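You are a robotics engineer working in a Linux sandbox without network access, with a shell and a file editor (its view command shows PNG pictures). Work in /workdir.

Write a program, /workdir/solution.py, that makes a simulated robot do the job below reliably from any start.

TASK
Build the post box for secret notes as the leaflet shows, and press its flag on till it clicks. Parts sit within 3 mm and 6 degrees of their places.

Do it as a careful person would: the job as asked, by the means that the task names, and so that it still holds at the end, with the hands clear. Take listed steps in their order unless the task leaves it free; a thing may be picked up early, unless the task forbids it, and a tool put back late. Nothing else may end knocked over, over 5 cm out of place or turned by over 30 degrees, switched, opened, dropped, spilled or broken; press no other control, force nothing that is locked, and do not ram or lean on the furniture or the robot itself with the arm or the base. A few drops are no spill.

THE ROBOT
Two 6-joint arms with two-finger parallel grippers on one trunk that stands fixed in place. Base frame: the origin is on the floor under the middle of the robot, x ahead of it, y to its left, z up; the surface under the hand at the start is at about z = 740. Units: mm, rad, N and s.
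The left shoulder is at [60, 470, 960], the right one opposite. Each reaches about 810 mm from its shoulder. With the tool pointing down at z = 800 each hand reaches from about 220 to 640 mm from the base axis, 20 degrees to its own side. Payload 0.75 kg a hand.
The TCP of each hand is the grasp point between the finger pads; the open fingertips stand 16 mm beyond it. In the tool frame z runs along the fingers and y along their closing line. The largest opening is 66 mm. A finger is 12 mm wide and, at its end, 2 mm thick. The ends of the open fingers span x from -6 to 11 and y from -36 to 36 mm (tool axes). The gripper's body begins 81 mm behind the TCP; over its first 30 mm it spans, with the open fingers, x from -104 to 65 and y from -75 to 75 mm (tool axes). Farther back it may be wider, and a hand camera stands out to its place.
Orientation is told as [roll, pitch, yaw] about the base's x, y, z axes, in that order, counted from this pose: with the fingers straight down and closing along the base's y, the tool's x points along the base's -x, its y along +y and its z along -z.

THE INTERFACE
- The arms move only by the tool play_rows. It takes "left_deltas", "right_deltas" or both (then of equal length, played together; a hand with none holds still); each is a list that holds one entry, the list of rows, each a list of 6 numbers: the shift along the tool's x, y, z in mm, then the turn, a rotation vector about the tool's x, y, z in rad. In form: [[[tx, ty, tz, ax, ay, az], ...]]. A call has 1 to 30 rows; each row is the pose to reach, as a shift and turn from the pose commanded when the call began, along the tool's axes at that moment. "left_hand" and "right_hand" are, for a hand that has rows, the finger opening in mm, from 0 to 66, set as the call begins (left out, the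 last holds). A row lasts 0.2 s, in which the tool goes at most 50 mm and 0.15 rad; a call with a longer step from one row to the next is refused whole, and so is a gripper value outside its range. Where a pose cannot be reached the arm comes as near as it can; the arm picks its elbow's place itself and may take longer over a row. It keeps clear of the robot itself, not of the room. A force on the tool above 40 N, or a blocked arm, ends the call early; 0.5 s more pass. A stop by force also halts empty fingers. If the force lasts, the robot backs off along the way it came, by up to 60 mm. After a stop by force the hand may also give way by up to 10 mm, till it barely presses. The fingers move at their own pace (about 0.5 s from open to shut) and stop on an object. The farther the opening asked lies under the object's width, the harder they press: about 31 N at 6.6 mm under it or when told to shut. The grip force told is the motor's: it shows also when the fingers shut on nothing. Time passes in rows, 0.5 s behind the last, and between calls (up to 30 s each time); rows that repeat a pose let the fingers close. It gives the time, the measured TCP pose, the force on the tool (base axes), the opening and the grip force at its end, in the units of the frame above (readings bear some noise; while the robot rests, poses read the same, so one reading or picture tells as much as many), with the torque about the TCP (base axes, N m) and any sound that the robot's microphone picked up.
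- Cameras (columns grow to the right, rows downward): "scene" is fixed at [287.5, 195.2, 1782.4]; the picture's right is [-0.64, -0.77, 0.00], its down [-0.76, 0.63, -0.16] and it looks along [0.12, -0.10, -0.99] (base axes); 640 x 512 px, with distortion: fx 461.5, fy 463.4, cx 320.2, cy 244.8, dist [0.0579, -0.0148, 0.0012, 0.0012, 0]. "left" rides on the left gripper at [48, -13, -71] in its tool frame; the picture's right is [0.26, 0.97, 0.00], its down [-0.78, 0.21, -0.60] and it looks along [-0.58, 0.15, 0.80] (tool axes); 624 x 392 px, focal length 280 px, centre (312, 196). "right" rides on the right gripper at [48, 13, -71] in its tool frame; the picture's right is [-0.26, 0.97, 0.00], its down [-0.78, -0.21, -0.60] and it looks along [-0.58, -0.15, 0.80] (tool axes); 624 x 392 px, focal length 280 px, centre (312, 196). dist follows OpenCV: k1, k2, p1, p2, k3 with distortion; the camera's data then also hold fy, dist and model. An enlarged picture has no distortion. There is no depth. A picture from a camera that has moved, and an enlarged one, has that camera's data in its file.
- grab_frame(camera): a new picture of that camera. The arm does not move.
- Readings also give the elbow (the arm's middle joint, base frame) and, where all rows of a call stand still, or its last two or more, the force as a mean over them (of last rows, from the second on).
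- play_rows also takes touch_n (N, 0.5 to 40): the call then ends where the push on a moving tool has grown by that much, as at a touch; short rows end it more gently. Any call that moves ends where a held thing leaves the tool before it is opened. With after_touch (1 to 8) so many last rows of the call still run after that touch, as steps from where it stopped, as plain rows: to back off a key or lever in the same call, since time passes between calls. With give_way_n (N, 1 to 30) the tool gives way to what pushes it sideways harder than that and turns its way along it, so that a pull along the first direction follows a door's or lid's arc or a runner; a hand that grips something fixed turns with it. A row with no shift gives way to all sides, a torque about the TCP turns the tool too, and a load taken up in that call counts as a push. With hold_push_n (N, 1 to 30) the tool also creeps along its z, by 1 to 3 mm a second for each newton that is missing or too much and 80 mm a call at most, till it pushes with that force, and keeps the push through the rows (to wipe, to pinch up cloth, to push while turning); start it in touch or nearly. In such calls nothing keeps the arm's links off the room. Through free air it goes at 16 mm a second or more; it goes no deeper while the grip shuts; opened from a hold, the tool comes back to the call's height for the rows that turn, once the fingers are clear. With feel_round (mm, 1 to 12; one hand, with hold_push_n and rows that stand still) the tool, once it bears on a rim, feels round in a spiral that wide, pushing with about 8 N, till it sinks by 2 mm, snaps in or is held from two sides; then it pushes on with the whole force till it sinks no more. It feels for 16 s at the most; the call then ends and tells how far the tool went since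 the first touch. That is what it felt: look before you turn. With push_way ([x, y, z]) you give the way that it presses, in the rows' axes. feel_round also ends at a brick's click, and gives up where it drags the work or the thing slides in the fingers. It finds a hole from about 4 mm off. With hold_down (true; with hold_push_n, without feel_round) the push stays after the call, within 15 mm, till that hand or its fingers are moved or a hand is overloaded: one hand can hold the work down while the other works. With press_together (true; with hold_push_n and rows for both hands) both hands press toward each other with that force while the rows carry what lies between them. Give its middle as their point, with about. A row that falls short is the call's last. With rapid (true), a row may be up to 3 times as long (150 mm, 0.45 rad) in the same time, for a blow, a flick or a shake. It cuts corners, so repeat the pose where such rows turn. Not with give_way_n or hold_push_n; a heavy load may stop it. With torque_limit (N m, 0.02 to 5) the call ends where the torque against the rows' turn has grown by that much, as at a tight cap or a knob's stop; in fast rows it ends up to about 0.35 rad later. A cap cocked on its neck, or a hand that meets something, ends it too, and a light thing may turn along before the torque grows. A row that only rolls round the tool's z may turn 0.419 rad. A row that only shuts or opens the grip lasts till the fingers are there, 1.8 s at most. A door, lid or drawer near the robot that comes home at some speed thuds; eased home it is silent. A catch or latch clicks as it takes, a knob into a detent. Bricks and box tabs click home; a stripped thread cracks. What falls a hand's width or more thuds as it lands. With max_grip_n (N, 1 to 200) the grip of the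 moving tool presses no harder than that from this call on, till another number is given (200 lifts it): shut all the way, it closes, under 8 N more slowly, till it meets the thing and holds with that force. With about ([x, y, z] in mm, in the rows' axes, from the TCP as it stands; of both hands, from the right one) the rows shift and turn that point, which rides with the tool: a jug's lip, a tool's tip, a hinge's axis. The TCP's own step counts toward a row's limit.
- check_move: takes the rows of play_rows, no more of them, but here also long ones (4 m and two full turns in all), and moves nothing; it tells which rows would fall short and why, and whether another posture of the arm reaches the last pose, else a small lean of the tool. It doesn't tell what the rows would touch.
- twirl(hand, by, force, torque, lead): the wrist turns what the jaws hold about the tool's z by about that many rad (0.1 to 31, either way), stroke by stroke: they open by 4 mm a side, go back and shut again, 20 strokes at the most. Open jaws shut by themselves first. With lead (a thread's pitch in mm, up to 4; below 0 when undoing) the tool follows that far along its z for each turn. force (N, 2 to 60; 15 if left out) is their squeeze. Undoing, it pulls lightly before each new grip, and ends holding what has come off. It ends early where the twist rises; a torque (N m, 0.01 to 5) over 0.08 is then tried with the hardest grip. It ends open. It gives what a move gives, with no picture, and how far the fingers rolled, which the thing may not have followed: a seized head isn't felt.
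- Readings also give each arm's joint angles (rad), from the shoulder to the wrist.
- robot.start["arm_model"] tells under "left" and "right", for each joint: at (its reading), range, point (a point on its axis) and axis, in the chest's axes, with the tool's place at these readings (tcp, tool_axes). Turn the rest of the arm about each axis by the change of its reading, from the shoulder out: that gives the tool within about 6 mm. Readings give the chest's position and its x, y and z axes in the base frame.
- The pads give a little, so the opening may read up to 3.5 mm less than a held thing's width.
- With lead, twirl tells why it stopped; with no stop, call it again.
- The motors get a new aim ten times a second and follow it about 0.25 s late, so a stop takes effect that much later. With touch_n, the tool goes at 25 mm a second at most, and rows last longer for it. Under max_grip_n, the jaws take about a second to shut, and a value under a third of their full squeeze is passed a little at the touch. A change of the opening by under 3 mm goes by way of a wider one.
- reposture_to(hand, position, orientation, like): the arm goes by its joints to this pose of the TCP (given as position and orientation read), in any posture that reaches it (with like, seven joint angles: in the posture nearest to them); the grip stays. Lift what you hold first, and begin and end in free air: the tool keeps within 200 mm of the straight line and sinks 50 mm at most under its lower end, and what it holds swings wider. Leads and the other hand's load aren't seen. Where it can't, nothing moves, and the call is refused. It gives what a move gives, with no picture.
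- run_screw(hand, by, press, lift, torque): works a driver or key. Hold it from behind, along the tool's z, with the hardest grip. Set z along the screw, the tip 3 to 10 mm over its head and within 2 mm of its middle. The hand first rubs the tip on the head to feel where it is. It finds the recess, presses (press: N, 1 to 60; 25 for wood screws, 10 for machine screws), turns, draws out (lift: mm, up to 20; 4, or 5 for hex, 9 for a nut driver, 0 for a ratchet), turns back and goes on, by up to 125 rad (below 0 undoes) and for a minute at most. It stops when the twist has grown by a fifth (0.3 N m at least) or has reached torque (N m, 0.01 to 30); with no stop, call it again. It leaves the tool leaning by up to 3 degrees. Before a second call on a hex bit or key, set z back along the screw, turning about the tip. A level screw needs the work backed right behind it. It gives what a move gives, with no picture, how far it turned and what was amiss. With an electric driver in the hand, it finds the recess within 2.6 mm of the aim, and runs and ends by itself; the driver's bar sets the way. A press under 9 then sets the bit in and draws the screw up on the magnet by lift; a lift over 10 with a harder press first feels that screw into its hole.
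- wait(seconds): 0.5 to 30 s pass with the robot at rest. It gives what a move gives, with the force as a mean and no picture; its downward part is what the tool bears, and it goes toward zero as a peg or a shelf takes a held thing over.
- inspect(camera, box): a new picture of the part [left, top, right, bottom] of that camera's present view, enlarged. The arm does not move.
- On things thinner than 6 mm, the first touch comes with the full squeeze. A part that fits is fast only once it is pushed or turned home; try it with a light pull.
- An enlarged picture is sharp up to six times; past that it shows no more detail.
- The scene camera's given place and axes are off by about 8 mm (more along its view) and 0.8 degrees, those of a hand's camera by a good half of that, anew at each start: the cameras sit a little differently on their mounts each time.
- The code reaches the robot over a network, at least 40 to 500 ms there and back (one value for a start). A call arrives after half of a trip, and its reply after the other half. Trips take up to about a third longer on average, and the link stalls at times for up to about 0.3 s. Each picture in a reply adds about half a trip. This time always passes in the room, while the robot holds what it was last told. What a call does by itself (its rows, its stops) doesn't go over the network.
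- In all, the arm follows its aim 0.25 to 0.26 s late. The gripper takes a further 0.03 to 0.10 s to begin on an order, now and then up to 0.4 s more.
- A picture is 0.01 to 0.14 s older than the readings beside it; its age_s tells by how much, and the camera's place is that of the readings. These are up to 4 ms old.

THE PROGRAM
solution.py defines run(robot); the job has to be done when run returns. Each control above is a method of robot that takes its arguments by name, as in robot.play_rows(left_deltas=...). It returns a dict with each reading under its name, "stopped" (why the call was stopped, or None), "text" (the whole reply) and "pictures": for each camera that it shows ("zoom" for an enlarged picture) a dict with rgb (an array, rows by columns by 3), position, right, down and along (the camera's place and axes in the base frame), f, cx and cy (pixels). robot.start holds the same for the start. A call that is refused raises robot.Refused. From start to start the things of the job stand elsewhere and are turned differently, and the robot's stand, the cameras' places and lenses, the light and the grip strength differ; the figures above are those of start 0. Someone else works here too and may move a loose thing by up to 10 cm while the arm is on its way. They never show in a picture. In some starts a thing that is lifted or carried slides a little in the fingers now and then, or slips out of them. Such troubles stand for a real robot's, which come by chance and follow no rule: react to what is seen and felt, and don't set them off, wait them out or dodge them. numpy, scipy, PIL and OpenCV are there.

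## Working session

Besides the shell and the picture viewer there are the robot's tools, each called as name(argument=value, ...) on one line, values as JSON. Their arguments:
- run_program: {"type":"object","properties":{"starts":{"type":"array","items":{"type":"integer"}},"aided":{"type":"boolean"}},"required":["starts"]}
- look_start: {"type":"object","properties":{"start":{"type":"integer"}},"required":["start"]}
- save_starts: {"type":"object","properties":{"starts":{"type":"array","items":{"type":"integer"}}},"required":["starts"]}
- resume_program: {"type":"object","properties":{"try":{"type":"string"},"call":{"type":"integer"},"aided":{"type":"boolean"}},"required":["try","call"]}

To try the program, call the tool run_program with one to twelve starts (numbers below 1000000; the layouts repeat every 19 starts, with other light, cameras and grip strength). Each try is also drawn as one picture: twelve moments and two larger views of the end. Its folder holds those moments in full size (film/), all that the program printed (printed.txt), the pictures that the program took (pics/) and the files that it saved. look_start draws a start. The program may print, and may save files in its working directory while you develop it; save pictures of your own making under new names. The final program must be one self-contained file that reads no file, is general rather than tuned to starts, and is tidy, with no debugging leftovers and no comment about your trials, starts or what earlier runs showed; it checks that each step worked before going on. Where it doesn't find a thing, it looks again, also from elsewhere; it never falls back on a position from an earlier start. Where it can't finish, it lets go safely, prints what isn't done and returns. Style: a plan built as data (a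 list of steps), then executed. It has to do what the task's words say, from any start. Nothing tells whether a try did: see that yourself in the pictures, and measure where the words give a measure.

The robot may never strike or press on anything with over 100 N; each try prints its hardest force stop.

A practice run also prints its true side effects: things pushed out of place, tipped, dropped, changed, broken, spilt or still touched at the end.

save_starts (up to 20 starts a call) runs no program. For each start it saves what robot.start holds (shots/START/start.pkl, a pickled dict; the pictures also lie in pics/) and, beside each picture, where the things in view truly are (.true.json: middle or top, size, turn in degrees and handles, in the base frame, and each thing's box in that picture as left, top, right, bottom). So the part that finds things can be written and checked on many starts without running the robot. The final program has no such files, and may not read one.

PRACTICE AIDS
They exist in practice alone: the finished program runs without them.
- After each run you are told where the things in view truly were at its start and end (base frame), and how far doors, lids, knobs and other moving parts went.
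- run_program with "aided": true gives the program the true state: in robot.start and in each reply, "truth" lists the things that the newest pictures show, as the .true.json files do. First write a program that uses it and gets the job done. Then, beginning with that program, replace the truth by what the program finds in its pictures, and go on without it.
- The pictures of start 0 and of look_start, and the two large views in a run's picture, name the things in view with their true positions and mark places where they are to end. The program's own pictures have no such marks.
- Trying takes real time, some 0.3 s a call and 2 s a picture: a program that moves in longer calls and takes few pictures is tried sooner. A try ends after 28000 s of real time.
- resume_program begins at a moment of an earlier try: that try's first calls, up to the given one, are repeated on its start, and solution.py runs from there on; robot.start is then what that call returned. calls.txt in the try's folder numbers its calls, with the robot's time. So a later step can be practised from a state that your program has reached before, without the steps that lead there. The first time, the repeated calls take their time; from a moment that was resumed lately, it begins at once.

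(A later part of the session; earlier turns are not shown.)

```bash
cd /workdir/dev; cat src/10_geometry.py src/20_shapes.py src/30_vision.py
```

```text
"""Builds the note post box: base, four posts, four walls, roof and flag.

Every part is located by fitting its edges in the pictures. One hand carries a
part while the other hand's camera watches it go in. Units: mm, rad, N, s.
"""
import contextlib
import copy
import functools
import itertools
import math
import re

import cv2
import numpy as np
from numpy.linalg import inv, norm
from scipy.ndimage import gaussian_filter, gaussian_filter1d
from scipy.optimize import least_squares
from scipy.sparse import coo_matrix
from scipy.sparse.csgraph import dijkstra
from scipy.spatial import KDTree
from scipy.spatial.transform import Rotation

TABLE = 740.0
UP = np.array([0.0, 0.0, 1.0])
DOWNWARD = np.diag([-1.0, 1.0, -1.0])  # tool axes at orientation [0, 0, 0]
QUARTER = np.pi / 2


class Trouble(Exception):
    """A step did not work out."""


# ---------------------------------------------------------------- geometry

def unit(v):
    v = np.asarray(v, float)
    return v / np.maximum(norm(v, axis=-1, keepdims=True), 1e-12)


def skew(v):
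    return np.array([[0, -v[2], v[1]], [v[2], 0, -v[0]], [-v[1], v[0], 0.0]])


def turn(vector):
    """The rotation matrix of a rotation vector."""
    angle = max(float(np.sqrt(np.dot(vector, vector))), 1e-12)
    k = skew(np.asarray(vector) / angle)
    return np.eye(3) + np.sin(angle) * k + (1 - np.cos(angle)) * k @ k


def rotvec(rotation):
    axis = np.array([rotation[2, 1] - rotation[1, 2], rotation[0, 2] - rotation[2, 0], rotation[1, 0] - rotation[0, 1]])
    sine, cosine = math.sqrt(axis @ axis) / 2, (rotation.trace() - 1) / 2
    if cosine < -0.9:
        return Rotation.from_matrix(rotation).as_rotvec()
    return axis * (math.atan2(sine, cosine) / max(2 * sine, 1e-12))


def spin(angle):
    c, s = math.cos(angle), math.sin(angle)
    return np.array([[c, -s, 0], [s, c, 0], [0, 0, 1.0]])


def pitch(angle):
    c, s = math.cos(angle), math.sin(angle)
    return np.array([[c, 0, s], [0, 1.0, 0], [-s, 0, c]])


def pose(position=(0, 0, 0), rotation=np.eye(3)):
    result = np.eye(4)
    result[:3, :3], result[:3, 3] = rotation, position
    return result


def upright(x, y, yaw, z=TABLE):
    return pose((x, y, z), spin(yaw))


def yaw_of(frame):
    return np.arctan2(frame[1, 0] - frame[0, 1], frame[0, 0] + frame[1, 1])


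def place_of(frame):
    return np.r_[frame[:2, 3], yaw_of(frame)]


def tilt_of(frame):
    return np.arccos(np.clip(frame[2, 2], -1, 1))


def wrap(angle, period=2 * np.pi):
    return (angle + period / 2) % period - period / 2


def apply(frame, points):
    return np.asarray(points, float) @ frame[:3, :3].T + frame[:3, 3]


def shifted(frame, offset):
    return pose(frame[:3, 3] + offset, frame[:3, :3])


def nudged(frame, twist):
    """The frame moved by a shift and a turn about its own origin, in base axes."""
    return pose(frame[:3, 3] + twist[:3], turn(twist[3:]) @ frame[:3, :3])


def difference(frame, other):
    """The twist that takes the other frame to this one."""
    return np.r_[frame[:3, 3] - other[:3, 3], rotvec(frame[:3, :3] @ other[:3, :3].T)]


def line(start, end, step=25.0):
    """Frames along the straight way from start to end, without the start."""
    twist = difference(end, start)
    count = int(max(norm(twist[:3]), 300 * norm(twist[3:])) / step) + 1
    return [nudged(start, twist * (i + 1) / count) for i in range(count)]


def about(point, vector):
    """A turn about a point."""
    rotation = turn(vector)
    return pose(point - rotation @ point, rotation)


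def rectangle(half_x, half_y, x=0.0, y=0.0):
    return [(x - half_x, y - half_y), (x + half_x, y - half_y),
            (x + half_x, y + half_y), (x - half_x, y + half_y)]


def grid(*axes):
    return np.array(list(itertools.product(*axes)), float)


# ---------------------------------------------------------------- the parts

# Dull is what white and yellow become in deep shade; painted is red, blue or yellow.
WOOD, RED, BLUE, YELLOW, WHITE, GREEN, DULL, PAINTED = range(8)
ON_EDGE = np.array([[0, 0, 1.0], [1, 0, 0], [0, 1, 0]])  # stands a drawn outline up in the y-z plane


class Shape:
    """Sample points on a part's edges, and the boxes that fill it."""

    def __init__(self, colour):
        self.colour = colour
        self.samples, self.boxes, self.edges = [], [], 0

    def edge(self, start, end, face_a, face_b, radius=0.0, colour=None):
        """An edge between two faces; with no faces, one flank of a cylinder."""
        start, end = np.array(start, float), np.array(end, float)
        length = norm(end - start)
        margin = min(1.5 / length, 0.35)
        for share in np.linspace(margin, 1 - margin, int(np.clip(length / 3, 2, 20))):
            self.samples.append(np.r_[start + (end - start) * share, (end - start) / length, face_a, face_b,
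                                      radius, self.colour if colour is None else colour, self.edges])
        self.edges += 1

    def prism(self, outline, low, high, radius=0.0, axes=np.eye(3), ends=(-1, 1), sides=True):
        corners = np.c_[np.array(outline, float), np.zeros(len(outline))]
        along = unit(np.roll(corners, -1, 0) - corners)
        outward = np.cross(along, UP)
        for i, j in zip(range(len(corners)), np.roll(range(len(corners)), -1)):
            edges = [(corners[i] + UP * z, corners[j] + UP * z, UP * end, outward[i])
                     for end, z in ((-1, low), (1, high)) if end in ends]
            if sides and np.cross(along[i], along[j])[2] > 0:
                edges.append((corners[j] + UP * low, corners[j] + UP * high, outward[i], outward[j]))
            for edge in edges:
                self.edge(*(np.array(edge) @ axes.T), radius)

    def cylinder(self, size, low, high, radius, ends=(-1, 1), colour=None):
        colour = self.colour if colour is None else colour
        count = 28 if size > 5 else 12
        for end in ends:
            for i in range(count):
                out = turn(UP * 2 * np.pi * i / count)[:, 0]
                self.samples.append(np.r_[out * size + UP * (high if end > 0 else low), np.cross(UP, out),
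                                          UP * end, out, radius, colour, self.edges + 4 * i // count])
            self.edges += 4
        for flank in (-size, size):
            self.edge(UP * low, UP * high, 0 * UP, 0 * UP, flank, colour)
        for x, y in ((0.92, 0.38), (0.71, 0.71), (0.38, 0.92)):
            self.box((-x * size, -y * size, low), (x * size, y * size, high))

    def box(self, low, high):
        self.boxes.append((low, high))

    def finish(self):
        table = np.array(self.samples)
        self.points, self.tangents, self.face_a, self.face_b = (table[:, i:i + 3] for i in (0, 3, 6, 9))
        self.radii, self.colours, self.edge_of = table[:, 12], table[:, 13].astype(int), table[:, 14].astype(int)
        self.boxes = np.array(self.boxes, float).reshape(-1, 2, 3)
        low, high = self.points.min(0), self.points.max(0)
        self.corners = grid(*zip(low, high))
        self.middle, self.radius = (low + high) / 2, norm(high - low) / 2
        self.sparse = self.points[np.unique(np.round(self.points / 7), axis=0, return_index=True)[1]]
        return self

    def outline(self, eye):
        """The edge points as seen from the eye: place, whether it shows, whether
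        it is a silhouette, and the direction away from the part."""
        sight = unit(eye - self.points)
        a, b = (self.face_a * sight).sum(1), (self.face_b * sight).sum(1)
        flank = ~self.face_a.any(1)
        bisector = self.face_a + self.face_b
        away = unit(np.cross(self.tangents, sight))
        away *= np.sign(np.where(flank, self.radii, (away * bisector).sum(1)))[:, None]
        silhouette = flank | (a * b < 0)
        core = self.points - bisector * (self.radii / (1 + (self.face_a * self.face_b).sum(1)))[:, None]
        points = core + np.abs(self.radii)[:, None] * np.where(silhouette[:, None], away, unit(bisector))
        shows = (flank | (np.maximum(a, b) > 0.08)) & ~self.hides(points, eye, -0.45)
        return points, shows, silhouette, away

    def hides(self, points, eye, margin):
        """Which of the points this shape covers from the eye."""
        rays = (eye - points)[:, None]
        rays = np.where(np.abs(rays) < 1e-9, 1e-9, rays)
        near = (self.boxes[:, 0] - margin - points[:, None]) / rays
        far = (self.boxes[:, 1] + margin - points[:, None]) / rays
        enter, leave = np.minimum(near, far).max(2), np.maximum(near, far).min(2)
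        return ((enter < leave) & (leave * norm(rays, axis=2) > 1.5) & (leave < 1)).any(1)

    def distance(self, points):
        """How far each point is from the solid."""
        beyond = np.maximum(self.boxes[:, 0] - points[:, None], points[:, None] - self.boxes[:, 1])
        return norm(np.maximum(beyond, 0), axis=2).min(1)


# Each part's origin is the middle of its underside.
BASE_TOP, SOCKET_FLOOR, SOCKET_PLACE, SOCKET_HALF = 20.0, 6.0, 42.0, 10.3
POST_HEIGHT, WALL_HEIGHT, PLUG_HEIGHT, KNOB_TOP, PEG_TOP = 90.0, 75.0, 6.0, 41.0, 50.0
RACK_SEATS = [pose((x, 0, 6)) for x in (-57, -19, 19, 57)]


def base_shape():
    shape = Shape(WOOD)
    shape.prism(rectangle(62, 62), 0, BASE_TOP)
    inner, outer = SOCKET_PLACE - SOCKET_HALF, SOCKET_PLACE + SOCKET_HALF
    for x, y in rectangle(SOCKET_PLACE, SOCKET_PLACE):
        shape.prism(rectangle(SOCKET_HALF, SOCKET_HALF, x, y)[::-1], SOCKET_FLOOR, BASE_TOP, ends=(1,), sides=False)
    for low, high in ((-62, -outer), (-inner, inner), (outer, 62)):
        shape.box((low, -62, 0), (high, 62, BASE_TOP))
        shape.box((-62, low, 0), (62, high, BASE_TOP))
    return shape.finish()


def post_shape():
    """A post with its grooves facing +x and +y."""
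    shape, g = Shape(WOOD), 2.3
    shape.prism([(-10, -10), (10, -10), (10, -g), (5, -g), (5, g), (10, g), (10, 10), (g, 10), (g, 5), (-g, 5),
                 (-g, 10), (-10, 10)], 0, POST_HEIGHT, 0.9)
    for low, high in (((-10, -10), (10, -g)), ((-10, -10), (-g, 10)), ((-10, -10), (5, 5)), ((g, g), (10, 10))):
        shape.box((*low, 0), (*high, POST_HEIGHT))
    return shape.finish()


def wall_shape(colour):
    """A wall in the y-z plane."""
    shape, w, h, c = Shape(colour), 36.5, WALL_HEIGHT, 3.0
    shape.prism([(c - w, 0), (w - c, 0), (w, c), (w, h - c), (w - c, h), (c - w, h), (-w, h - c), (-w, c)],
                -2, 2, 0.2, ON_EDGE, sides=False)
    shape.box((-2, -w, c), (2, w, h - c))
    shape.box((-2, c - w, 0), (2, w - c, h))
    return shape.finish()


def rack_shape():
    shape = Shape(WHITE)
    shape.prism(rectangle(75, 48), 0, 18)
    shape.box((-75, -48, 0), (75, 48, 18))
    return shape.finish()


def roof_shape():
    shape, a, b = Shape(RED), 39.0, 31.0
    shape.prism(rectangle(58, 58), PLUG_HEIGHT, PLUG_HEIGHT + 4, 0.8)
    shape.box((-58, -58, PLUG_HEIGHT), (58, 58, PLUG_HEIGHT + 4))
    for half, top in ((45, 14), (32, 18), (18, 22)):
        shape.box((-half, -half, PLUG_HEIGHT), (half, half, top))
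    shape.box((-a, -b, 0), (a, b, PLUG_HEIGHT))
    shape.box((-b, -a, 0), (b, a, PLUG_HEIGHT))
    shape.cylinder(11, 24, KNOB_TOP, 0.8, colour=WOOD)
    shape.cylinder(3, KNOB_TOP, PEG_TOP, 1.0, ends=(1,), colour=WOOD)
    return shape.finish()


def flag_shape():
    """The flag with its pennant toward +y."""
    shape = Shape(DULL)
    shape.cylinder(9, 0, 16, 0.8)
    shape.cylinder(2, 16, 58, 0, ends=())
    shape.prism([(2, 38.9), (26, 47.6), (2, 56.3)], -0.4, 0.4, 0, ON_EDGE, sides=False)
    shape.box((-0.5, 0, 44), (0.5, 14, 52))
    return shape.finish()


def block_shape(boxes):
    """A shape that only takes up room."""
    shape = Shape(DULL)
    shape.boxes = np.array(boxes, float)
    shape.points = shape.sparse = shape.corners = np.vstack([grid(*zip(low, high)) for low, high in shape.boxes])
    shape.middle = shape.points.mean(0)
    shape.radius = norm(shape.points - shape.middle, axis=1).max()
    return shape


@functools.cache
def hand_shape(opening):
    """The boxes that hold the gripper, in tool axes."""
    boxes = [((-28, -77, -111), (28, 77, -72)), ((25, -30, -98), (68, 30, -60)),
             ((-106, -30, -150), (-25, 30, -84)), ((-36, -40, -240), (36, 40, -111))]
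    for low, high, back, front, thick in (
            (12, 17, -4, 7.5, 3.5), (7, 12, -6, 9, 6), (-3, 7, -9, 12, 10), (-15, -3, -12, 15, 15),
            (-30, -15, -17, 19, 21), (-42, -30, -23, 24, 27), (-81, -42, -28, 28, 34)):
        boxes += [((back, opening / 2, low), (front, opening / 2 + thick, high)),
                  ((back, -opening / 2 - thick, low), (front, -opening / 2, high))]
    return block_shape(boxes)


SHAPES = {"base": base_shape(), "post": post_shape(), "rack": rack_shape(), "roof": roof_shape(),
          "flag": flag_shape(), "red wall": wall_shape(RED), "blue wall": wall_shape(BLUE),
          "yellow wall": wall_shape(YELLOW), "wall": wall_shape(PAINTED)}


class Body:
    """Something with a pose in the base frame: a part or a camera."""

    def __init__(self, kind, frame, shape=None):
        self.kind, self.frame = kind, frame
        self.shape = shape or SHAPES.get(kind)
        self.holder, self.seat = None, None  # the base or rack that it sits in, and its pose on that
        self.seen, self.home = False, False  # home: it has been seen to sit right in the box

    @property
    def position(self):
        return self.frame[:3, 3]

    @property
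    def middle(self):
        return apply(self.frame, self.shape.middle)

    @property
    def corners(self):
        return apply(self.frame, self.shape.corners)

    @property
    def fallen(self):
        """Whether a part that nothing holds doesn't stand upright on the table."""
        return tilt_of(self.frame) > 0.1 or self.position[2] > TABLE + 4.5

    def overlaps(self, others):
        """Whether it would take up the same room as one of the others."""
        core = apply(self.frame, self.shape.middle + 0.6 * (self.shape.sparse - self.shape.middle))
        return any((other.shape.distance(apply(inv(other.frame), core)) == 0).mean() > 0.25 for other in others)

    def hides(self, points, eye, margin):
        back = inv(self.frame)
        return self.shape.hides(apply(back, points), apply(back, eye), margin)


PLATFORM = Body("platform", np.eye(4), block_shape([((-200, -700, TABLE), (195, 700, TABLE + 95))]))

# ---------------------------------------------------------------- seeing

def chroma(rgb):
    logs = np.log(rgb + 8.0)
    return logs[..., 0] - logs[..., 1], logs[..., 2] - logs[..., 1]


def colour_cast(rgb):
    """How a camera tints its pictures, judged by the green table."""
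    a, b = chroma(rgb.astype(np.float32))
    table = (a < -0.07) & (b < -0.05) & (a + b < -0.2) & (rgb[..., 1] > 60)
    if table.mean() < 0.03:
        return np.array([0.01, -0.06])
    return np.array([np.median(a[table]) + 0.22, np.median(b[table]) + 0.15])


class View:
    """A picture without distortion, and the camera that took it."""

    def __init__(self, picture, camera, cast):
< truncated lines 383-396 >
... & (hue < 112) & (strength > 0.42) & ~robot
        green = ((hue > 112) | (hue < -165)) & (strength > 0.12) & ~robot
        white = (strength < 0.2) & (light > 62)
        self.masks = np.array([wood, red, blue, yellow, white, green, ~(red | blue | green), red | blue | yellow])
        thick = cv2.morphologyEx(robot.astype(np.uint8), cv2.MORPH_OPEN, np.ones((5, 5), np.uint8))
        self.robot = cv2.dilate(thick, np.ones((7, 7), np.uint8)) > 0
        self.covered = np.array([self.robot & (colour != DULL) for colour in range(len(self.masks))])
        self.edge_maps = {}

    def project(self, points):
        local = apply(inv(self.camera.frame), points)
        return local[..., :2] / np.maximum(local[..., 2:], 1.0) * self.f + self.centre

    def ray(self, pixels):
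        flat = (np.asarray(pixels, float) - self.centre) / self.f
        return unit(np.concatenate([flat, np.ones_like(flat[..., :1])], -1)) @ self.camera.frame[:3, :3].T

    def at_height(self, pixels, z):
        ray = self.ray(pixels)
        return self.camera.position + ray * (z - self.camera.position[2]) / np.minimum(ray[..., 2:], -1e-3)

    def scale(self, point):
        """Pixels to the millimetre at a point."""
        return self.f / max(apply(inv(self.camera.frame), point)[2], 1.0)

    def inside(self, pixels, margin=3):
        return ((pixels > margin) & (pixels < self.size - 1 - margin)).all(-1)

    def index(self, pixels):
        whole = np.clip(np.round(pixels), 0, self.size - 1).astype(int)
        return whole[..., 1], whole[..., 0]

    def sample(self, pixels):
        pixels = pixels.astype(np.float32)
        return cv2.remap(self.rgb, pixels[..., 0], pixels[..., 1], cv2.INTER_LINEAR, borderMode=cv2.BORDER_REPLICATE)

    def edge_map(self, colour, step):
        """For eight directions, how much each spot of the picture shrunk by step
        looks like an edge beside this colour."""
        if (colour, step) not in self.edge_maps:
            def shrink(image):
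                return cv2.resize(image.astype(np.float32), None, fx=1 / step, fy=1 / step,
                                  interpolation=cv2.INTER_AREA)
            logs = cv2.GaussianBlur(np.log(shrink(self.rgb) + 25), (0, 0), 1.1)
            gx, gy = cv2.Sobel(logs, -1, 1, 0) / 8, cv2.Sobel(logs, -1, 0, 1) / 8
            near = cv2.dilate(shrink(self.masks[colour]), np.ones((3, 3), np.uint8))
            unknown = shrink(self.covered[colour]) > 0.5
            maps = []
            for angle in np.arange(8) * np.pi / 8:
                c, s = np.cos(angle), np.sin(angle)
                across, along = norm(gx * c + gy * s, axis=2), norm(gy * c - gx * s, axis=2)
                maps.append(np.where(unknown, 0.3, near * (0.15 + 0.85 * np.clip((across - along) / 0.07, 0, 1))))
            self.edge_maps[colour, step] = np.array(maps, np.float32)
        return self.edge_maps[colour, step]


class Contour:
    """The edge points of a body that should show in a view."""

    def __init__(self, view, body, others=(), frame=None):
        frame = body.frame if frame is None else frame
        shape, eye = body.shape, view.camera.position
        points, shows, silhouette, away = shape.outline(apply(inv(frame), eye))
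        world = apply(frame, points)
        for other in others:
            if other is not body and shows.any():
                shows[shows] = ~other.hides(world[shows], eye, 0.3)
        pixels = view.project(world)
        along = view.project(apply(frame, points + 0.1 * shape.tangents)) - pixels
        shows &= norm(along, axis=1) > 0.02 * view.scale(world.mean(0))
        normals = unit(along[:, ::-1] * (1, -1))
        normals *= np.where(((view.project(apply(frame, points + 0.1 * away)) - pixels) * normals).sum(1) < 0,
                            -1, 1)[:, None]
        self.points, self.pixels, self.normals = points[shows], pixels[shows], normals[shows]
        self.silhouette, self.colours, self.edges = silhouette[shows], shape.colours[shows], shape.edge_of[shows]
        hands = [other.hides(world[shows], eye, 5) for other in others if other.kind == "hand"]
        self.doubtful = np.any(hands, 0) if hands else np.ones(shows.sum(), bool)  # the robot may be in front


class Match:
    """Where the picture's edges lie beside a body's contour, within reach pixels."""

    def __init__(self, view, body, others, reach, shift=(0, 0)):
        self.view, self.body = view, body
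        contour = Contour(view, body, others)
        contour.pixels = contour.pixels + shift
        dark = view.covered[(contour.colours, *view.index(contour.pixels))]
        free = view.inside(contour.pixels) & ~(dark & contour.doubtful)
        pixels, normals = contour.pixels[free], contour.normals[free]
        offsets, found = self.search(pixels, normals, contour.colours[free], contour.silhouette[free],
                                     contour.doubtful[free], reach)
        self.expected, self.all = int((found | ~dark[free]).sum()), len(dark)
        self.points, self.normals = contour.points[free][found], normals[found]
        self.targets = (pixels + offsets[:, None] * normals)[found]
        self.offsets, self.edges = offsets[found], contour.edges[free][found]
        self.scale = view.scale(body.middle)

    def search(self, pixels, normals, colours, silhouette, doubtful, reach):
        view, rows = self.view, np.arange(len(pixels))
        if not len(pixels):
            return np.zeros(0), np.zeros(0, bool)
        steps = np.arange(-np.ceil(reach) - 4, np.ceil(reach) + 4.1, 0.5)
        line = pixels[:, None] + steps[None, :, None] * normals[:, None]
        along = (normals[:, ::-1] * (1, -1))[:, None]
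        profile = sum(view.sample(line + k * along) for k in (-1.5, -0.5, 0.5, 1.5)) / 4
        slope = 2 * norm(gaussian_filter1d(profile, 1.6, axis=1, order=1), axis=2)
        contrast = slope / (gaussian_filter1d(profile.mean(2), 2.5, axis=1) + 25)
        spots = colours[:, None], *view.index(line)
        own = view.masks[spots]
        inner = np.roll(own, 3, 1) | np.roll(own, 5, 1)
        outer = np.roll(own, -3, 1) | np.roll(own, -5, 1)
        peak = (slope >= np.roll(slope, 1, 1)) & (slope > np.roll(slope, -1, 1)) & (np.abs(steps) <= reach)
        peak &= (inner | (outer & ~silhouette[:, None])) & (contrast > 0.022)
        peak &= ~(view.covered[spots] & doubtful[:, None])
        merit = peak * np.minimum(contrast, 0.25) ** 0.7 * np.exp(-(steps / reach) ** 2)
        best = np.clip(merit.argmax(1), 1, len(steps) - 2)
        a, b, c = slope[rows, best - 1], slope[rows, best], slope[rows, best + 1]
        fraction = np.clip(0.5 * (a - c) / np.minimum(a - 2 * b + c, -1e-9), -0.5, 0.5)
        return steps[best] + 0.5 * fraction, merit[rows, best] > 0

    @property
    def agreeing(self):
        return int((np.abs(self.offsets) < 0.7 + 0.15 * self.scale).sum())


class Prior:
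    """What is known of a body's pose beforehand: in the base frame, or on an anchor body.
    The spreads of shift and turn hold at a pivot, a frame on the body, and along its axes."""

    def __init__(self, body, shift, twist, anchor=None, frame=None, pivot=np.eye(4)):
        self.body, self.anchor, self.pivot = body, anchor, pivot
        self.frame = body.frame if frame is None else frame
        self.spread = np.r_[np.ones(3) * shift, np.ones(3) * twist]


class Fit:
    """Moves the bodies and cameras that have priors till the bodies' edges lie on the pictures' edges.
    Groups of bodies are first sought, each as a whole, up to search mm from their places."""

    def __init__(self, views, bodies, priors, others=(), reaches=(6, 4, 3, 2, 2), groups=(), search=0.0):
        self.free = list(dict.fromkeys(prior.body for prior in priors))
        others = list(dict.fromkeys([*bodies, *others]))
        if search:
            self.matches = []
            for view, group in itertools.product(views, groups):
                contours = [Contour(view, body, others) for body in group]
                shift, merit = slide(view, contours, search * view.scale(group[0].middle))
                if merit > 0.08:
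                    self.matches += [Match(view, body, others, 6, shift) for body in group]
            for softness in (500, 60, 20):
                self.step(priors, softness)
        for reach in reaches:
            self.matches = [Match(view, body, others, reach) for view in views for body in bodies]
            for _ in range(2):
                self.step(priors, reach)
        self.matches = [Match(view, body, others, 3) for view in views for body in bodies]

    def columns(self, body):
        start = 6 * self.free.index(body)
        return slice(start, start + 6)

    def step(self, priors, reach):
        size = 6 * len(self.free)
        blocks, errors = [], []
        for match in self.matches:
            view, body = match.view, match.body
            world = apply(body.frame, match.points)
            local = apply(inv(view.camera.frame), world)
            error = ((view.project(world) - match.targets) * match.normals).sum(1)
            slope = np.c_[match.normals, -(match.normals * local[:, :2]).sum(1) / local[:, 2]]
            slope = (slope * view.f / local[:, 2:]) @ view.camera.frame[:3, :3].T
            block = np.zeros((len(error), size))
            for mover, sign in ((body, 1), (view.camera, -1)):
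                if mover in self.free:
                    block[:, self.columns(mover)] = sign * np.c_[slope, np.cross(world - mover.position, slope)]
            noise = 0.5 + 0.15 * match.scale
            weight = 1 / noise / np.sqrt(1 + (error / max(0.3 * reach, 0.4 * noise)) ** 2) ** 1.5
            blocks.append(block * weight[:, None])
            errors.append(error * weight)
        for prior in priors:
            wanted = (prior.anchor.frame @ prior.frame if prior.anchor else prior.frame) @ prior.pivot
            weight = np.kron(np.eye(2), wanted[:3, :3].T) / prior.spread[:, None]
            block = np.zeros((6, size))
            for mover, sign in ((prior.body, 1), (prior.anchor, -1)):
                if mover in self.free:
                    carry = np.eye(6)
                    carry[:3, 3:] = -skew(wanted[:3, 3] - mover.position)
                    block[:, self.columns(mover)] = sign * weight @ carry
            blocks.append(block)
            errors.append(weight @ difference(prior.body.frame @ prior.pivot, wanted))
        system = np.vstack(blocks)
        self.covariance = inv(system.T @ system)
        change = -self.covariance @ system.T @ np.concatenate(errors)
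        for body in self.free:
            body.frame = nudged(body.frame, change[self.columns(body)])

    def support(self, bodies=None, view=None):
        """The share of the expected edge points that the pictures bear out."""
        chosen = [m for m in self.matches if (bodies is None or m.body in bodies) and view in (None, m.view)]
        return sum(m.agreeing for m in chosen) / (sum(m.expected for m in chosen) + 8)

    @property
    def evidence(self):
        """Like the support, but edges in the dark or beyond the picture are only partly excused."""
        expected, everything = sum(m.expected for m in self.matches), sum(m.all for m in self.matches)
        return sum(m.agreeing for m in self.matches) / (max(expected, 0.8 * everything) + 8)


def slide(view, contours, reach):
    """The shift in pixels, up to reach, that lays contours best on the picture's edges, and its merit."""
    step = int(np.clip(round(reach / 22), 1, 4))
    span = int(reach / step) + 1
    total, count = np.zeros((2 * span + 1, 2 * span + 1), np.float32), 0
    for contour in contours:
        directions = np.round(np.arctan2(contour.normals[:, 1], contour.normals[:, 0]) * 8 / np.pi).astype(int) % 8
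        spots = np.round((contour.pixels + 0.5) / step - 0.5).astype(int)
        for (x, y), direction, colour in zip(spots, directions, contour.colours):
            layer = view.edge_map(colour, step)[direction]
            left, top = max(x - span, 0), max(y - span, 0)
            right, bottom = min(x + span + 1, layer.shape[1]), min(y + span + 1, layer.shape[0])
            if left < right and top < bottom:
                total[top - y + span:bottom - y + span, left - x + span:right - x + span] += \
                    layer[top:bottom, left:right] - 0.3
                count += 1
    offsets = np.arange(-span, span + 1)
    total = total / max(count, 20) - 0.04 * (offsets[:, None] ** 2 + offsets ** 2) / span ** 2
    y, x = np.unravel_index(total.argmax(), total.shape)
    return np.array([offsets[x], offsets[y]]) * step, float(total[y, x])


def aim_camera(view, bodies, others, reach, rolls=(0.0,), ranges=(0.0,)):
    """Turns the view's camera so that the bodies fall on their pictures, up to reach mm away."""
    camera, first = view.camera, view.camera.frame
    middle = np.mean([body.middle for body in bodies], 0)
    sight, best = middle - camera.position, None
    for roll, farther in itertools.product(rolls, ranges):
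        camera.frame = nudged(first, np.r_[-sight * farther, unit(sight) * roll])
        shift, merit = slide(view, [Contour(view, body, others) for body in bodies], reach * view.scale(middle))
        if best is None or merit > best[0]:
            seen = view.ray(view.project(middle) + shift)
            best = merit, nudged(camera.frame, np.r_[0, 0, 0, np.cross(seen, unit(middle - camera.position))])
    camera.frame = best[1]


def picture_frame(picture):
    axes = np.array([picture["right"], picture["down"], picture["along"]]).T
    return pose(picture["position"], Rotation.from_matrix(axes).as_matrix())


class Eye:
    """A camera. Its mount is its frame on what carries it."""

    def __init__(self, robot, name):
        self.robot, self.name, self.given = robot, name, robot.start["pictures"][name]
        self.mount, self.cast = picture_frame(self.given), colour_cast(self.given["rgb"])

    @property
    def camera(self):
        return self.mount

    def picture(self, points, margin):
        """A view of the points, enlarged till a margin in mm is left round them."""
        local = apply(inv(self.camera), points)
        depth, f = np.maximum(local[:, 2:], 20.0), self.given["f"]
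        flat, size = local[:, :2] / depth, np.array(self.given["rgb"].shape[1::-1])
        bulge = 1 + self.given.get("dist", [0])[0] * np.minimum((flat ** 2).sum(1, keepdims=True), 1)
        pixels, border = flat * bulge * f + (self.given["cx"], self.given["cy"]), margin * f / depth
        low, high = np.clip((pixels - border).min(0), 0, size), np.clip((pixels + border).max(0), 0, size)
        span = size * np.clip(((high - low) / size).max(), 1 / 6, 0.99)
        corner = np.clip((low + high - span) / 2, 0, size - span)
        reply = self.robot.inspect(camera=self.name, box=[int(round(v)) for v in (*corner, *(corner + span))])
        return View(reply["pictures"]["zoom"], Body("camera", self.camera), self.cast)
```

```bash
cd /workdir/dev; sed -n 15,36p src/30_vision.py; cat src/40_arm.py src/50_plan.py
```

```text
    return np.array([np.median(a[table]) + 0.22, np.median(b[table]) + 0.15])


class View:
    """A picture without distortion, and the camera that took it."""

    def __init__(self, picture, camera, cast):
        self.camera, self.f = camera, picture["f"]
        self.centre = np.array([picture["cx"], picture["cy"]]) - 0.5
        self.rgb = picture["rgb"].astype(np.float32)
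        self.size = np.array(self.rgb.shape[1::-1])
        smooth = cv2.GaussianBlur(self.rgb, (0, 0), 0.8)
        a, b = chroma(smooth)
        a, b, light = a - cast[0], b - cast[1], smooth.max(2)
        hue, strength = np.degrees(np.arctan2(-b, a)), np.hypot(a, b)
        robot = (light < 24) | ((light < 62) & (strength < 0.27))
        glare = smooth[..., :2].min(2) > 243
        wood = ((hue > 28) & (hue < 108) & (strength > 0.14) & ~robot) | glare
        red = (np.abs(hue) < 28) & (strength > 0.3) & ~robot
        blue = (hue > -165) & (hue < -60) & (strength > 0.15) & ~robot
        yellow = (hue > 66) & (hue < 112) & (strength > 0.42) & ~robot
        green = ((hue > 112) | (hue < -165)) & (strength > 0.12) & ~robot

# ---------------------------------------------------------------- the arms

UPPER_ARM, ELBOW_BEND, FOREARM, HAND = 305.85, 0.196, 300.0, 199.75
REACH = 596.0  # how far the wrist may go from the shoulder
OPEN = 66


class Arm(Eye):
    """One arm. Its frames are true ones: the readings corrected by the calibration."""

    def __init__(self, robot, name):
        super().__init__(robot, name)
        start, model = robot.start, robot.start["arm_model"][name]
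        self.side = 1 if name == "left" else -1
        self.signs = np.array([-self.side, 1, 1, -self.side, 1, -self.side])
        self.shoulder = np.add(model["point"][1], start["chest position"])
        self.limits = np.delete(np.array(model["range"]), 2, 0) + (0.08, -0.08)
        self.offsets = np.zeros(6)
        self.read(start)
        self.mount = self.given_mount = inv(self.tool) @ self.mount
        self.sag = np.array([0, 22, 11, 0, 0, 0]) / 1000  # how far each joint rests from its command
        self.play_of = np.array([5, 14, 9, 2.5, 2, 4]) / 1000  # and how far friction holds it back
        self.partner, self.command, self.clicked = None, None, False
        self.opening, self.load, self.grip, self.grasp = OPEN, None, None, None
        self.seen_mount = self.mount  # the camera's mount as the last close look showed it

    # kinematics

    def forward(self, q):
        upper, fore = q[1] + ELBOW_BEND, q[1] + q[2]
        out = UPPER_ARM * math.sin(upper) + FOREARM * math.sin(fore)
        wrist = self.shoulder + (out * math.cos(q[0]), out * math.sin(q[0]),
                                 UPPER_ARM * math.cos(upper) + FOREARM * math.cos(fore))
        rotation = spin(q[0]) @ pitch(fore) @ spin(q[3]) @ pitch(q[4]) @ spin(q[5])
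        return pose(wrist + HAND * rotation[:, 2], rotation)

    def wrist(self, frame):
        """Where the wrist is from the shoulder."""
        return frame[:3, 3] - HAND * frame[:3, 2] - self.shoulder

    def inverse(self, frame):
        x, y, z = self.wrist(frame)
        out, far = math.hypot(x, y), min(math.sqrt(x * x + y * y + z * z), UPPER_ARM + FOREARM - 0.5)
        upper = math.atan2(out, z) - math.acos((UPPER_ARM ** 2 + far ** 2 - FOREARM ** 2) / (2 * UPPER_ARM * far))
        fore = math.atan2(out - UPPER_ARM * math.sin(upper), z - UPPER_ARM * math.cos(upper))
        waist = math.atan2(y, x)
        r = (spin(waist) @ pitch(fore)).T @ frame[:3, :3]
        return np.array([waist, upper - ELBOW_BEND, fore - upper + ELBOW_BEND, math.atan2(r[1, 2], r[0, 2]),
                         math.acos(min(r[2, 2], 1)), math.atan2(r[2, 1], -r[2, 0])])

    def reaches(self, frame, margin=0.0):
        if not 230 < norm(self.wrist(frame)) < REACH - margin:
            return False
        q = self.inverse(frame) - self.offsets
        spare = np.minimum(q - self.limits[:, 0], self.limits[:, 1] - q)
        return spare.min() > margin / 100 and q[4] > 0.3 and abs(q[3]) < 1.7

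    def read(self, reply):
        """Takes in a reply; the joint readings are refined by the finer position reading."""
        q = np.delete(reply[self.name + "_joint angles"], 2) * self.signs
        place = self.forward(q)[:3, 3]
        slopes = np.array([self.forward(q + step)[:3, 3] - place for step in np.eye(6) * 1e-4]).T * 1e4
        gain = slopes.T @ inv(slopes @ slopes.T + np.eye(3) * 200 ** 2 / 4)
        self.q = q + gain @ (reply[self.name + "_position"] - place)
        self.width = reply[self.name + "_gripper_width"]
        self.force = np.array(reply[self.name + "_contact_force"])

    @property
    def tool(self):
        return self.forward(self.q + self.offsets)

    @property
    def camera(self):
        return self.tool @ self.mount

    # motion

    def took(self, reply):
        """Takes in a reply, for both arms."""
        self.clicked |= bool(re.search("heard.*(snap|click)", reply["text"]))
        lost = None
        for arm in (self, self.partner):
            arm.read(reply)
            if reply["stopped"] or "out of reach" in reply["text"]:
                arm.command = None
            if arm.load:
                arm.load.frame = arm.tool @ arm.grip
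                if arm.width < 0.35 * arm.grasp.width:
                    lost, arm.load.seen, arm.load = arm.load, False, None
        if lost:
            raise Trouble(f"the {lost.kind} slipped out of the fingers")

    def anchor(self):
        """Makes the commanded pose known, if it isn't, hardly moving the arm."""
        if self.command is not None:
            return
        self.aim, self.ways, self.trim = self.q, np.zeros(6), np.zeros(6)
        command = self.forward(self.q - self.sag)
        self.took(self.robot.reposture_to(
            hand=self.name, position=command[:3, 3].tolist(), like=np.insert(self.q * self.signs, 2, 0).tolist(),
            orientation=Rotation.from_matrix(command[:3, :3] @ DOWNWARD).as_euler("xyz").tolist()))
        self.command = command

    def commands(self, frames):
        """The poses to command so that the joints, which trail behind by their friction, run through the frames."""
        result, last = [], self.command
        for frame in frames:
            goal = self.inverse(frame) - self.offsets
            self.ways = np.clip(self.ways + (goal - self.aim) / 0.004, -1, 1)
            self.aim = goal
            command = self.forward(goal - self.sag + self.ways * self.play_of + self.trim)
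            result += line(last, command, 44)
            last = command
        return result

    def play(self, commands, opening=None):
        """Plays commanded poses."""
        options = {}
        if opening is not None:
            self.opening = options[self.name + "_hand"] = opening
        while commands:
            self.anchor()
            commands = line(self.command, commands[0], 44) + commands[1:]
            rows, commands = [inv(self.command) @ command for command in commands[:30]], commands[30:]
            options[self.name + "_deltas"] = [[[*map(float, row[:3, 3]), *map(float, rotvec(row[:3, :3]))]
                                               for row in rows]]
            reply = self.robot.play_rows(**options)
            self.command = self.command @ rows[-1]
            self.took(reply)
            if reply["stopped"]:
                raise Trouble(reply["stopped"])

    def follow(self, frames, free=True, opening=None):
        """Runs through true frames. In free air it learns how far the joints trail."""
        self.anchor()
        if free:
            self.aim, self.ways, self.trim = self.q, np.zeros(6), np.zeros(6)
        before = self.q
        self.play(self.commands(frames), opening)
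        if free:
            error = np.clip(self.q - self.aim, -0.015, 0.015)
            self.sag = self.sag + error * np.where(np.abs(self.q - before) > 0.1, 0.5, 0.25)
            self.play_of = np.clip(self.play_of - 0.15 * error * self.ways, 0, 0.025)

    def move(self, frame, step=25.0, opening=None):
        self.follow(line(self.tool, frame, step), opening=opening)

    def settle(self, frame, tolerance, tip=(0, 0, 0), tries=2):
        """Corrects till a point on the tool is within tolerance (mm along x, y, z) of where the frame puts it."""
        for _ in range(tries):
            if (np.abs(apply(self.tool, tip) - apply(frame, tip)) < tolerance).all():
                break
            self.follow([frame])

    def plumb(self, rise, step):
        """Goes on straight up or down from the last aim, keeping the trim."""
        aim = self.forward(self.aim + self.offsets)
        self.follow(line(aim, shifted(aim, UP * rise), step), free=False)

    def sink(self, frame, tip, step=0.35):
        """Goes down to the frame slowly, and so evenly. The wrist, whose joints stick least, is trimmed
        so that a point on the tool comes over, and turns like, its place in that frame."""
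        tip, q = pose(tip), self.q + self.offsets
        slopes = np.array([difference(self.forward(q + step) @ tip, self.tool @ tip) for step in np.eye(6)[3:] * 1e-4])
        error = difference(frame @ tip, self.tool @ tip)
        change = np.linalg.solve(slopes.T[[0, 1, 5]] * 1e4, error[[0, 1, 5]])
        self.trim[3:] = np.clip(self.trim[3:] + change * (0.7, 0.5, 0.7), -0.035, 0.035)
        self.plumb(min(error[2], -0.7), step)

    def fingers(self, opening):
        self.anchor()
        self.play([self.command] * 4, opening)

    # seeing

    def viewpoint(self, target, distance, azimuth, elevation, above=0.26):
        """The tool frame at which the camera sees the target over the fingertips, looking toward azimuth."""
        axes = spin(azimuth) @ pitch(elevation + above) @ np.array([[0, 0, 1.0], [-1, 0, 0], [0, -1, 0]])
        eye = target - distance * (spin(azimuth) @ pitch(elevation))[:, 0]
        return pose(eye, axes) @ inv(self.mount)

    def body(self, frame=None):
        return Body("hand", self.tool if frame is None else frame, hand_shape(round(self.width)))

    # travel

    def lowest(self, frame):
        points = apply(frame, hand_shape(self.opening).points)
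        if self.load:
            points = np.vstack([points, apply(frame @ self.grip, self.load.shape.corners)])
        return points[:, 2].min()

    def raised(self, frame, floor):
        """The frame lifted till hand and load clear the floor, and drawn in till the arm reaches it."""
        frame = shifted(frame, UP * max(floor - self.lowest(frame), 0))
        wrist = self.wrist(frame)
        out, most = norm(wrist[:2]), math.sqrt(max((REACH - 4) ** 2 - wrist[2] ** 2, 1))
        return shifted(frame, wrist * (1, 1, 0) * (np.clip(out, min(220, most), most) / out - 1))

    def route(self, goal, floor):
        """Up over the floor, across, and down to the goal; slowly with a load."""
        start, end, pace = self.raised(self.tool, floor), self.raised(goal, floor), 0.3 if self.load else 1.0
        q_start, q_end = self.inverse(start), self.inverse(end)
        count = int(max(norm(end[:3, 3] - start[:3, 3]) / 35, np.abs(q_end - q_start)[3:].max() / 0.11) / pace) + 1
        across = []
        for share in np.arange(1, count + 1) / count:
            frame = self.forward(q_start + share * (q_end - q_start))
            wrist = self.wrist(start) + share * (self.wrist(end) - self.wrist(start))
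            across.append(self.raised(shifted(frame, wrist - self.wrist(frame)), floor))
        return line(self.tool, start, 25 * pace) + across + line(end, goal, 20 * pace)


class Sighting:
    """Where a hand's camera stood in one picture of a thing that rests on the table."""

    def __init__(self, arm, body, fit, view):
        self.arm, self.body, self.q = arm, body, arm.q.copy()
        self.assumed, self.camera = body.frame, view.camera.frame
        columns = fit.columns(view.camera)
        slack = np.diag([0.6, 0.6, 0.6, 0.003, 0.003, 0.003]) ** 2
        self.weight = np.linalg.cholesky(inv(4 * fit.covariance[columns, columns] + slack)).T


def calibrate(arms, sightings):
    """Finds the joints' offsets, the cameras' mounts and the sighted things' places. Gives each sighting's misfit."""
    bodies = list(dict.fromkeys(sighting.body for sighting in sightings))
    first = [place_of(body.frame) for body in bodies]
    arm_spread = np.r_[0.02, 0.02, 0.02, 0.05, 0.05, 0.05, 6.0, 6.0, 6.0, 0.006, 0.006, 0.006]
    spread = np.concatenate([arm_spread] * len(arms) + [(15.0, 15.0, 0.1)] * len(bodies))

    def misfits(scaled):
        values = scaled * spread
        for arm, own in zip(arms, values[:12 * len(arms)].reshape(-1, 12)):
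            arm.offsets, arm.mount = own[:6], nudged(arm.given_mount, own[6:])
        for body, place, change in zip(bodies, first, values[12 * len(arms):].reshape(-1, 3)):
            body.frame = upright(*(place + change))
        return np.array([s.weight @ difference(
            s.assumed @ inv(s.body.frame) @ s.arm.forward(s.q + s.arm.offsets) @ s.arm.mount, s.camera)
            for s in sightings])

    solution = least_squares(lambda scaled: np.r_[misfits(scaled).ravel(), scaled], np.zeros(len(spread)),
                             loss="soft_l1", f_scale=2.0, max_nfev=25)
    return norm(misfits(solution.x), axis=1)


def clearance(frame, opening, bodies):
    """How near a hand at this frame comes to the table and the bodies."""
    hand, back = hand_shape(opening), inv(frame)
    corners = apply(frame, hand.points)
    gaps = [corners[:, 2].min() - TABLE]
    for body in bodies:
        if hand.distance(apply(back, body.middle[None]))[0] < body.shape.radius + 30:
            gaps.append(hand.distance(apply(back @ body.frame, body.shape.sparse)).min())
            gaps.append(body.shape.distance(apply(inv(body.frame), corners)).min())
    return min(gaps)

# ---------------------------------------------------------------- where parts go and how they are held

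WALLS = ("yellow wall", "blue wall", "red wall")
FOUR_WAYS = [pose(rotation=spin(k * QUARTER)) for k in range(4)]
POST_TOP = SOCKET_FLOOR + POST_HEIGHT
ROOF_SEAT = pose((0, 0, POST_TOP - PLUG_HEIGHT))
WALL_SEAT = pose((-SOCKET_PLACE, 0, BASE_TOP))

# The seats on the base, whose front is its -x side. Each is a list of the poses that are equally good.
SEATS = {
    "post": [[way @ pose((-SOCKET_PLACE, -SOCKET_PLACE, SOCKET_FLOOR))] for way in FOUR_WAYS],
    "yellow wall": [[FOUR_WAYS[2] @ WALL_SEAT @ way for way in FOUR_WAYS[::2]]],
    "blue wall": [[side @ WALL_SEAT @ way for way in FOUR_WAYS[::2]] for side in FOUR_WAYS[1::2]],
    "red wall": [[WALL_SEAT]],
    "roof": [[ROOF_SEAT @ way for way in FOUR_WAYS]],
    "flag": [[ROOF_SEAT @ pose((0, 0, KNOB_TOP + 1), spin(-QUARTER))]]}
# How far a part sinks from where it first enters its seat.
DEPTH = {"post": BASE_TOP - SOCKET_FLOOR, "roof": PLUG_HEIGHT, "flag": PEG_TOP - KNOB_TOP - 1,
         **dict.fromkeys(WALLS, POST_TOP - BASE_TOP)}
FOOT = {"post": (10, 10), "roof": (39, 39), "flag": (3, 3), **dict.fromkeys(WALLS, (2, 33))}  # half of what enters
HOVER = 22.0  # the slow descent begins this far above the entry
HANDY, OUT_OF_REACH = 1.5, 6.0  # costs: up to the first all is easy, from the second on it can't be done
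STANDOFF = 70.0  # the hand looks at a part from this far before it grips


class Grasp:
    """A way to hold a part: the tool's frame on it, the opening before and while it holds, and a cost.
    The pads pinch the place with a spot that lies bite mm beyond the TCP."""

    def __init__(self, place, bite, azimuth, tilt, opening, width, cost=0.0):
        self.pinch = pose(place, spin(azimuth) @ pitch(-tilt) @ DOWNWARD)
        self.frame = self.pinch @ pose((0, 0, -bite))
        self.opening, self.width = opening, width
        self.cost = cost + (2.2 * (tilt - 0.1)) ** 2 * (1 if tilt > 0 else 2)

    def at(self, frame):
        """This grasp with the tool's frame on the part as it was measured."""
        result = copy.copy(self)
        result.frame = frame
        return result

    def through(self, seat):
        """This grasp of a seated part as a grasp of the base."""
        result = copy.copy(self)
        result.pinch, result.frame, result.cost = seat @ self.pinch, seat @ self.frame, self.cost + 0.3
        return result


def grasps_of(kind):
    tilts = np.arange(-3, 6) * 0.17
    if kind == "post":
        return [Grasp((0, 0, height), 0, k * QUARTER, tilt, 36, 20, 0.2 * (height > 70))
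                for height in (62, 76) for k in range(4) for tilt in tilts]
    if kind in WALLS:
        base = upright(0, 0, 0)
        posts = [Body("post", base @ seat) for seat, in SEATS["post"]]
        grasps = [Grasp((0, along, WALL_HEIGHT - down), 2, side * QUARTER, tilt, 18, 4, abs(along) / 25 + (14 - down) / 8)
                  for along in (0, -7, 7, -14, 14) for down in (14, 9) for side in (-1, 1) for tilt in tilts]
        return [grasp for grasp in grasps if clearance(base @ WALL_SEAT @ grasp.frame, grasp.opening, posts) > 4.5]
    if kind == "roof":
        return [Grasp((0, 0, KNOB_TOP - 7), 7, k * np.pi / 8, tilt, 40, 22) for k in range(16) for tilt in tilts[2:]]
    if kind == "flag":
        return [Grasp((0, 0, 13.5), 10, k * np.pi / 8, tilt, 34, 18) for k in range(16) for tilt in tilts[2:]]
    rim = (62 + SOCKET_PLACE + SOCKET_HALF) / 2
    return [Grasp(spin(k * QUARTER) @ (rim, along + 1.5 * side, BASE_TOP - 4), 12, (k + side) * QUARTER, tilt, 20, 10)
            for k in range(4) for along in (-SOCKET_PLACE, SOCKET_PLACE) for side in (-1, 1) for tilt in tilts[2:6]]


GRASPS = {kind: grasps_of(kind) for kind in [*SEATS, "base"]}
# How a part may lie on the table, and the grasps with which it is stood up again.
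LYING = {"post": [pose((-45, 0, 10), pitch(QUARTER)) @ way for way in FOUR_WAYS],
         "flag": [pose((-25, 0, 9), pitch(QUARTER) @ spin(roll)) for roll in (-0.35, np.pi + 0.35)], "roof": []}
RIGHTING = {"post": [Grasp((0, 0, height), 14, k * QUARTER, side * tilt, opening, 20, abs(height - 62) / 40 + 9 - opening / 4)
                     for height in (14, 45, 62, 76) for k in range(4) for side in (-1, 1) for opening in (36, 27)
                     for tilt in (0.9, 1.05, 1.2, 1.35, QUARTER)],
            "flag": [Grasp((0, 0, 11), 14, k * np.pi / 8, tilt, 34, 18)
                     for k in range(16) for tilt in (0.8, 0.87, QUARTER)]}
END_FOR_END = pose((0, 0, POST_HEIGHT), np.array([[0, 1, 0], [1, 0, 0], [0, 0, -1.0]]))  # leaves a post as it is
WORKSITE = np.array([330.0, 0.0])  # where both arms work best


def drawn_back(frame, distance):
    return frame @ pose((0, 0, -distance))


def strain(distance):
    """The cost of working with the wrist this far from the shoulder, where the arm grows unsteady."""
    return np.where(distance < REACH - 4, (np.maximum(distance - 520, 0) / 60) ** 2, np.inf)


def room(frame, grasp, bodies):
    """Whether the hand has room to come to this frame, or to leave it, along its fingers."""
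    return all(clearance(drawn_back(frame, back), grasp.opening, bodies) > 2.5 for back in (0, 25))


def can_take(arm, frame, grasp, others):
    """Whether the arm can grip a part that lies at this frame."""
    tool = frame @ grasp.frame
    return tool[2, 2] < -0.5 and abs(tool[2, 1]) < 0.6 and arm.reaches(tool, 2) and arm.reaches(drawn_back(tool, STANDOFF)) \
        and room(tool, grasp, others)


def takings(arms, part, others):
    """The arms and grasps with which a part can be picked up where it is."""
    grasps = RIGHTING.get(part.kind, []) if tilt_of(part.frame) > 0.6 else GRASPS[part.kind]
    return [(arm, grasp) for arm in arms for grasp in grasps if can_take(arm, part.frame, grasp, others)
            and hand_shape(grasp.width + 1).distance(apply(inv(grasp.frame), part.shape.sparse)).min() > 0]


def seating_cost(arm, grasp, kind, target, others):
    """The cost of bringing a part, held this way, down into the target pose; infinite if it can't be done."""
    tool = target @ grasp.frame
    high = shifted(tool, UP * (DEPTH[kind] + HOVER / 2))
    if not (arm.reaches(tool, 4) and arm.reaches(high, 4) and room(tool, grasp, others)):
        return np.inf
    return grasp.cost + float(strain(norm(arm.wrist(high))))


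def reach_costs(places, ways):
    """The least cost of a task on the base, with that at each of the places (x, y, yaw).
    The ways to do it are given as (arm, cost, tool frame on the base)."""
    cosine, sine, best = np.cos(places[:, 2]), np.sin(places[:, 2]), np.full(len(places), 50.0)
    wrists = {(arm, *np.round((frame[:3, 3] - HAND * frame[:3, 2]) / 6) * 6): cost
              for arm, cost, frame in sorted(ways, key=lambda way: -way[1])}
    for (arm, x, y, z), cost in wrists.items():
        distance = np.sqrt((places[:, 0] + cosine * x - sine * y - arm.shoulder[0]) ** 2
                           + (places[:, 1] + sine * x + cosine * y - arm.shoulder[1]) ** 2
                           + (TABLE + z - arm.shoulder[2]) ** 2)
        best = np.minimum(best, cost + np.minimum(strain(distance), OUT_OF_REACH + np.abs(distance - REACH) / 15))
    return best


def footprint(body):
    """Points round a thing's outline on the table."""
    return np.unique(np.round(apply(body.frame, body.shape.sparse)[:, :2] / 4), axis=0) * 4


def gaps(places, half, points):
    """How near the points come to a square of this half width at each of the places (x, y, yaw)."""
    x, y = points[:, 0] - places[..., :1], points[:, 1] - places[..., 1:2]
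    cosine, sine = np.cos(places[..., 2:]), np.sin(places[..., 2:])
    along, across = np.abs(cosine * x + sine * y) - half, np.abs(cosine * y - sine * x) - half
    outside = np.hypot(np.maximum(along, 0), np.maximum(across, 0))
    return (outside + np.minimum(np.maximum(along, across), 0)).min(-1, initial=1000.0)
```

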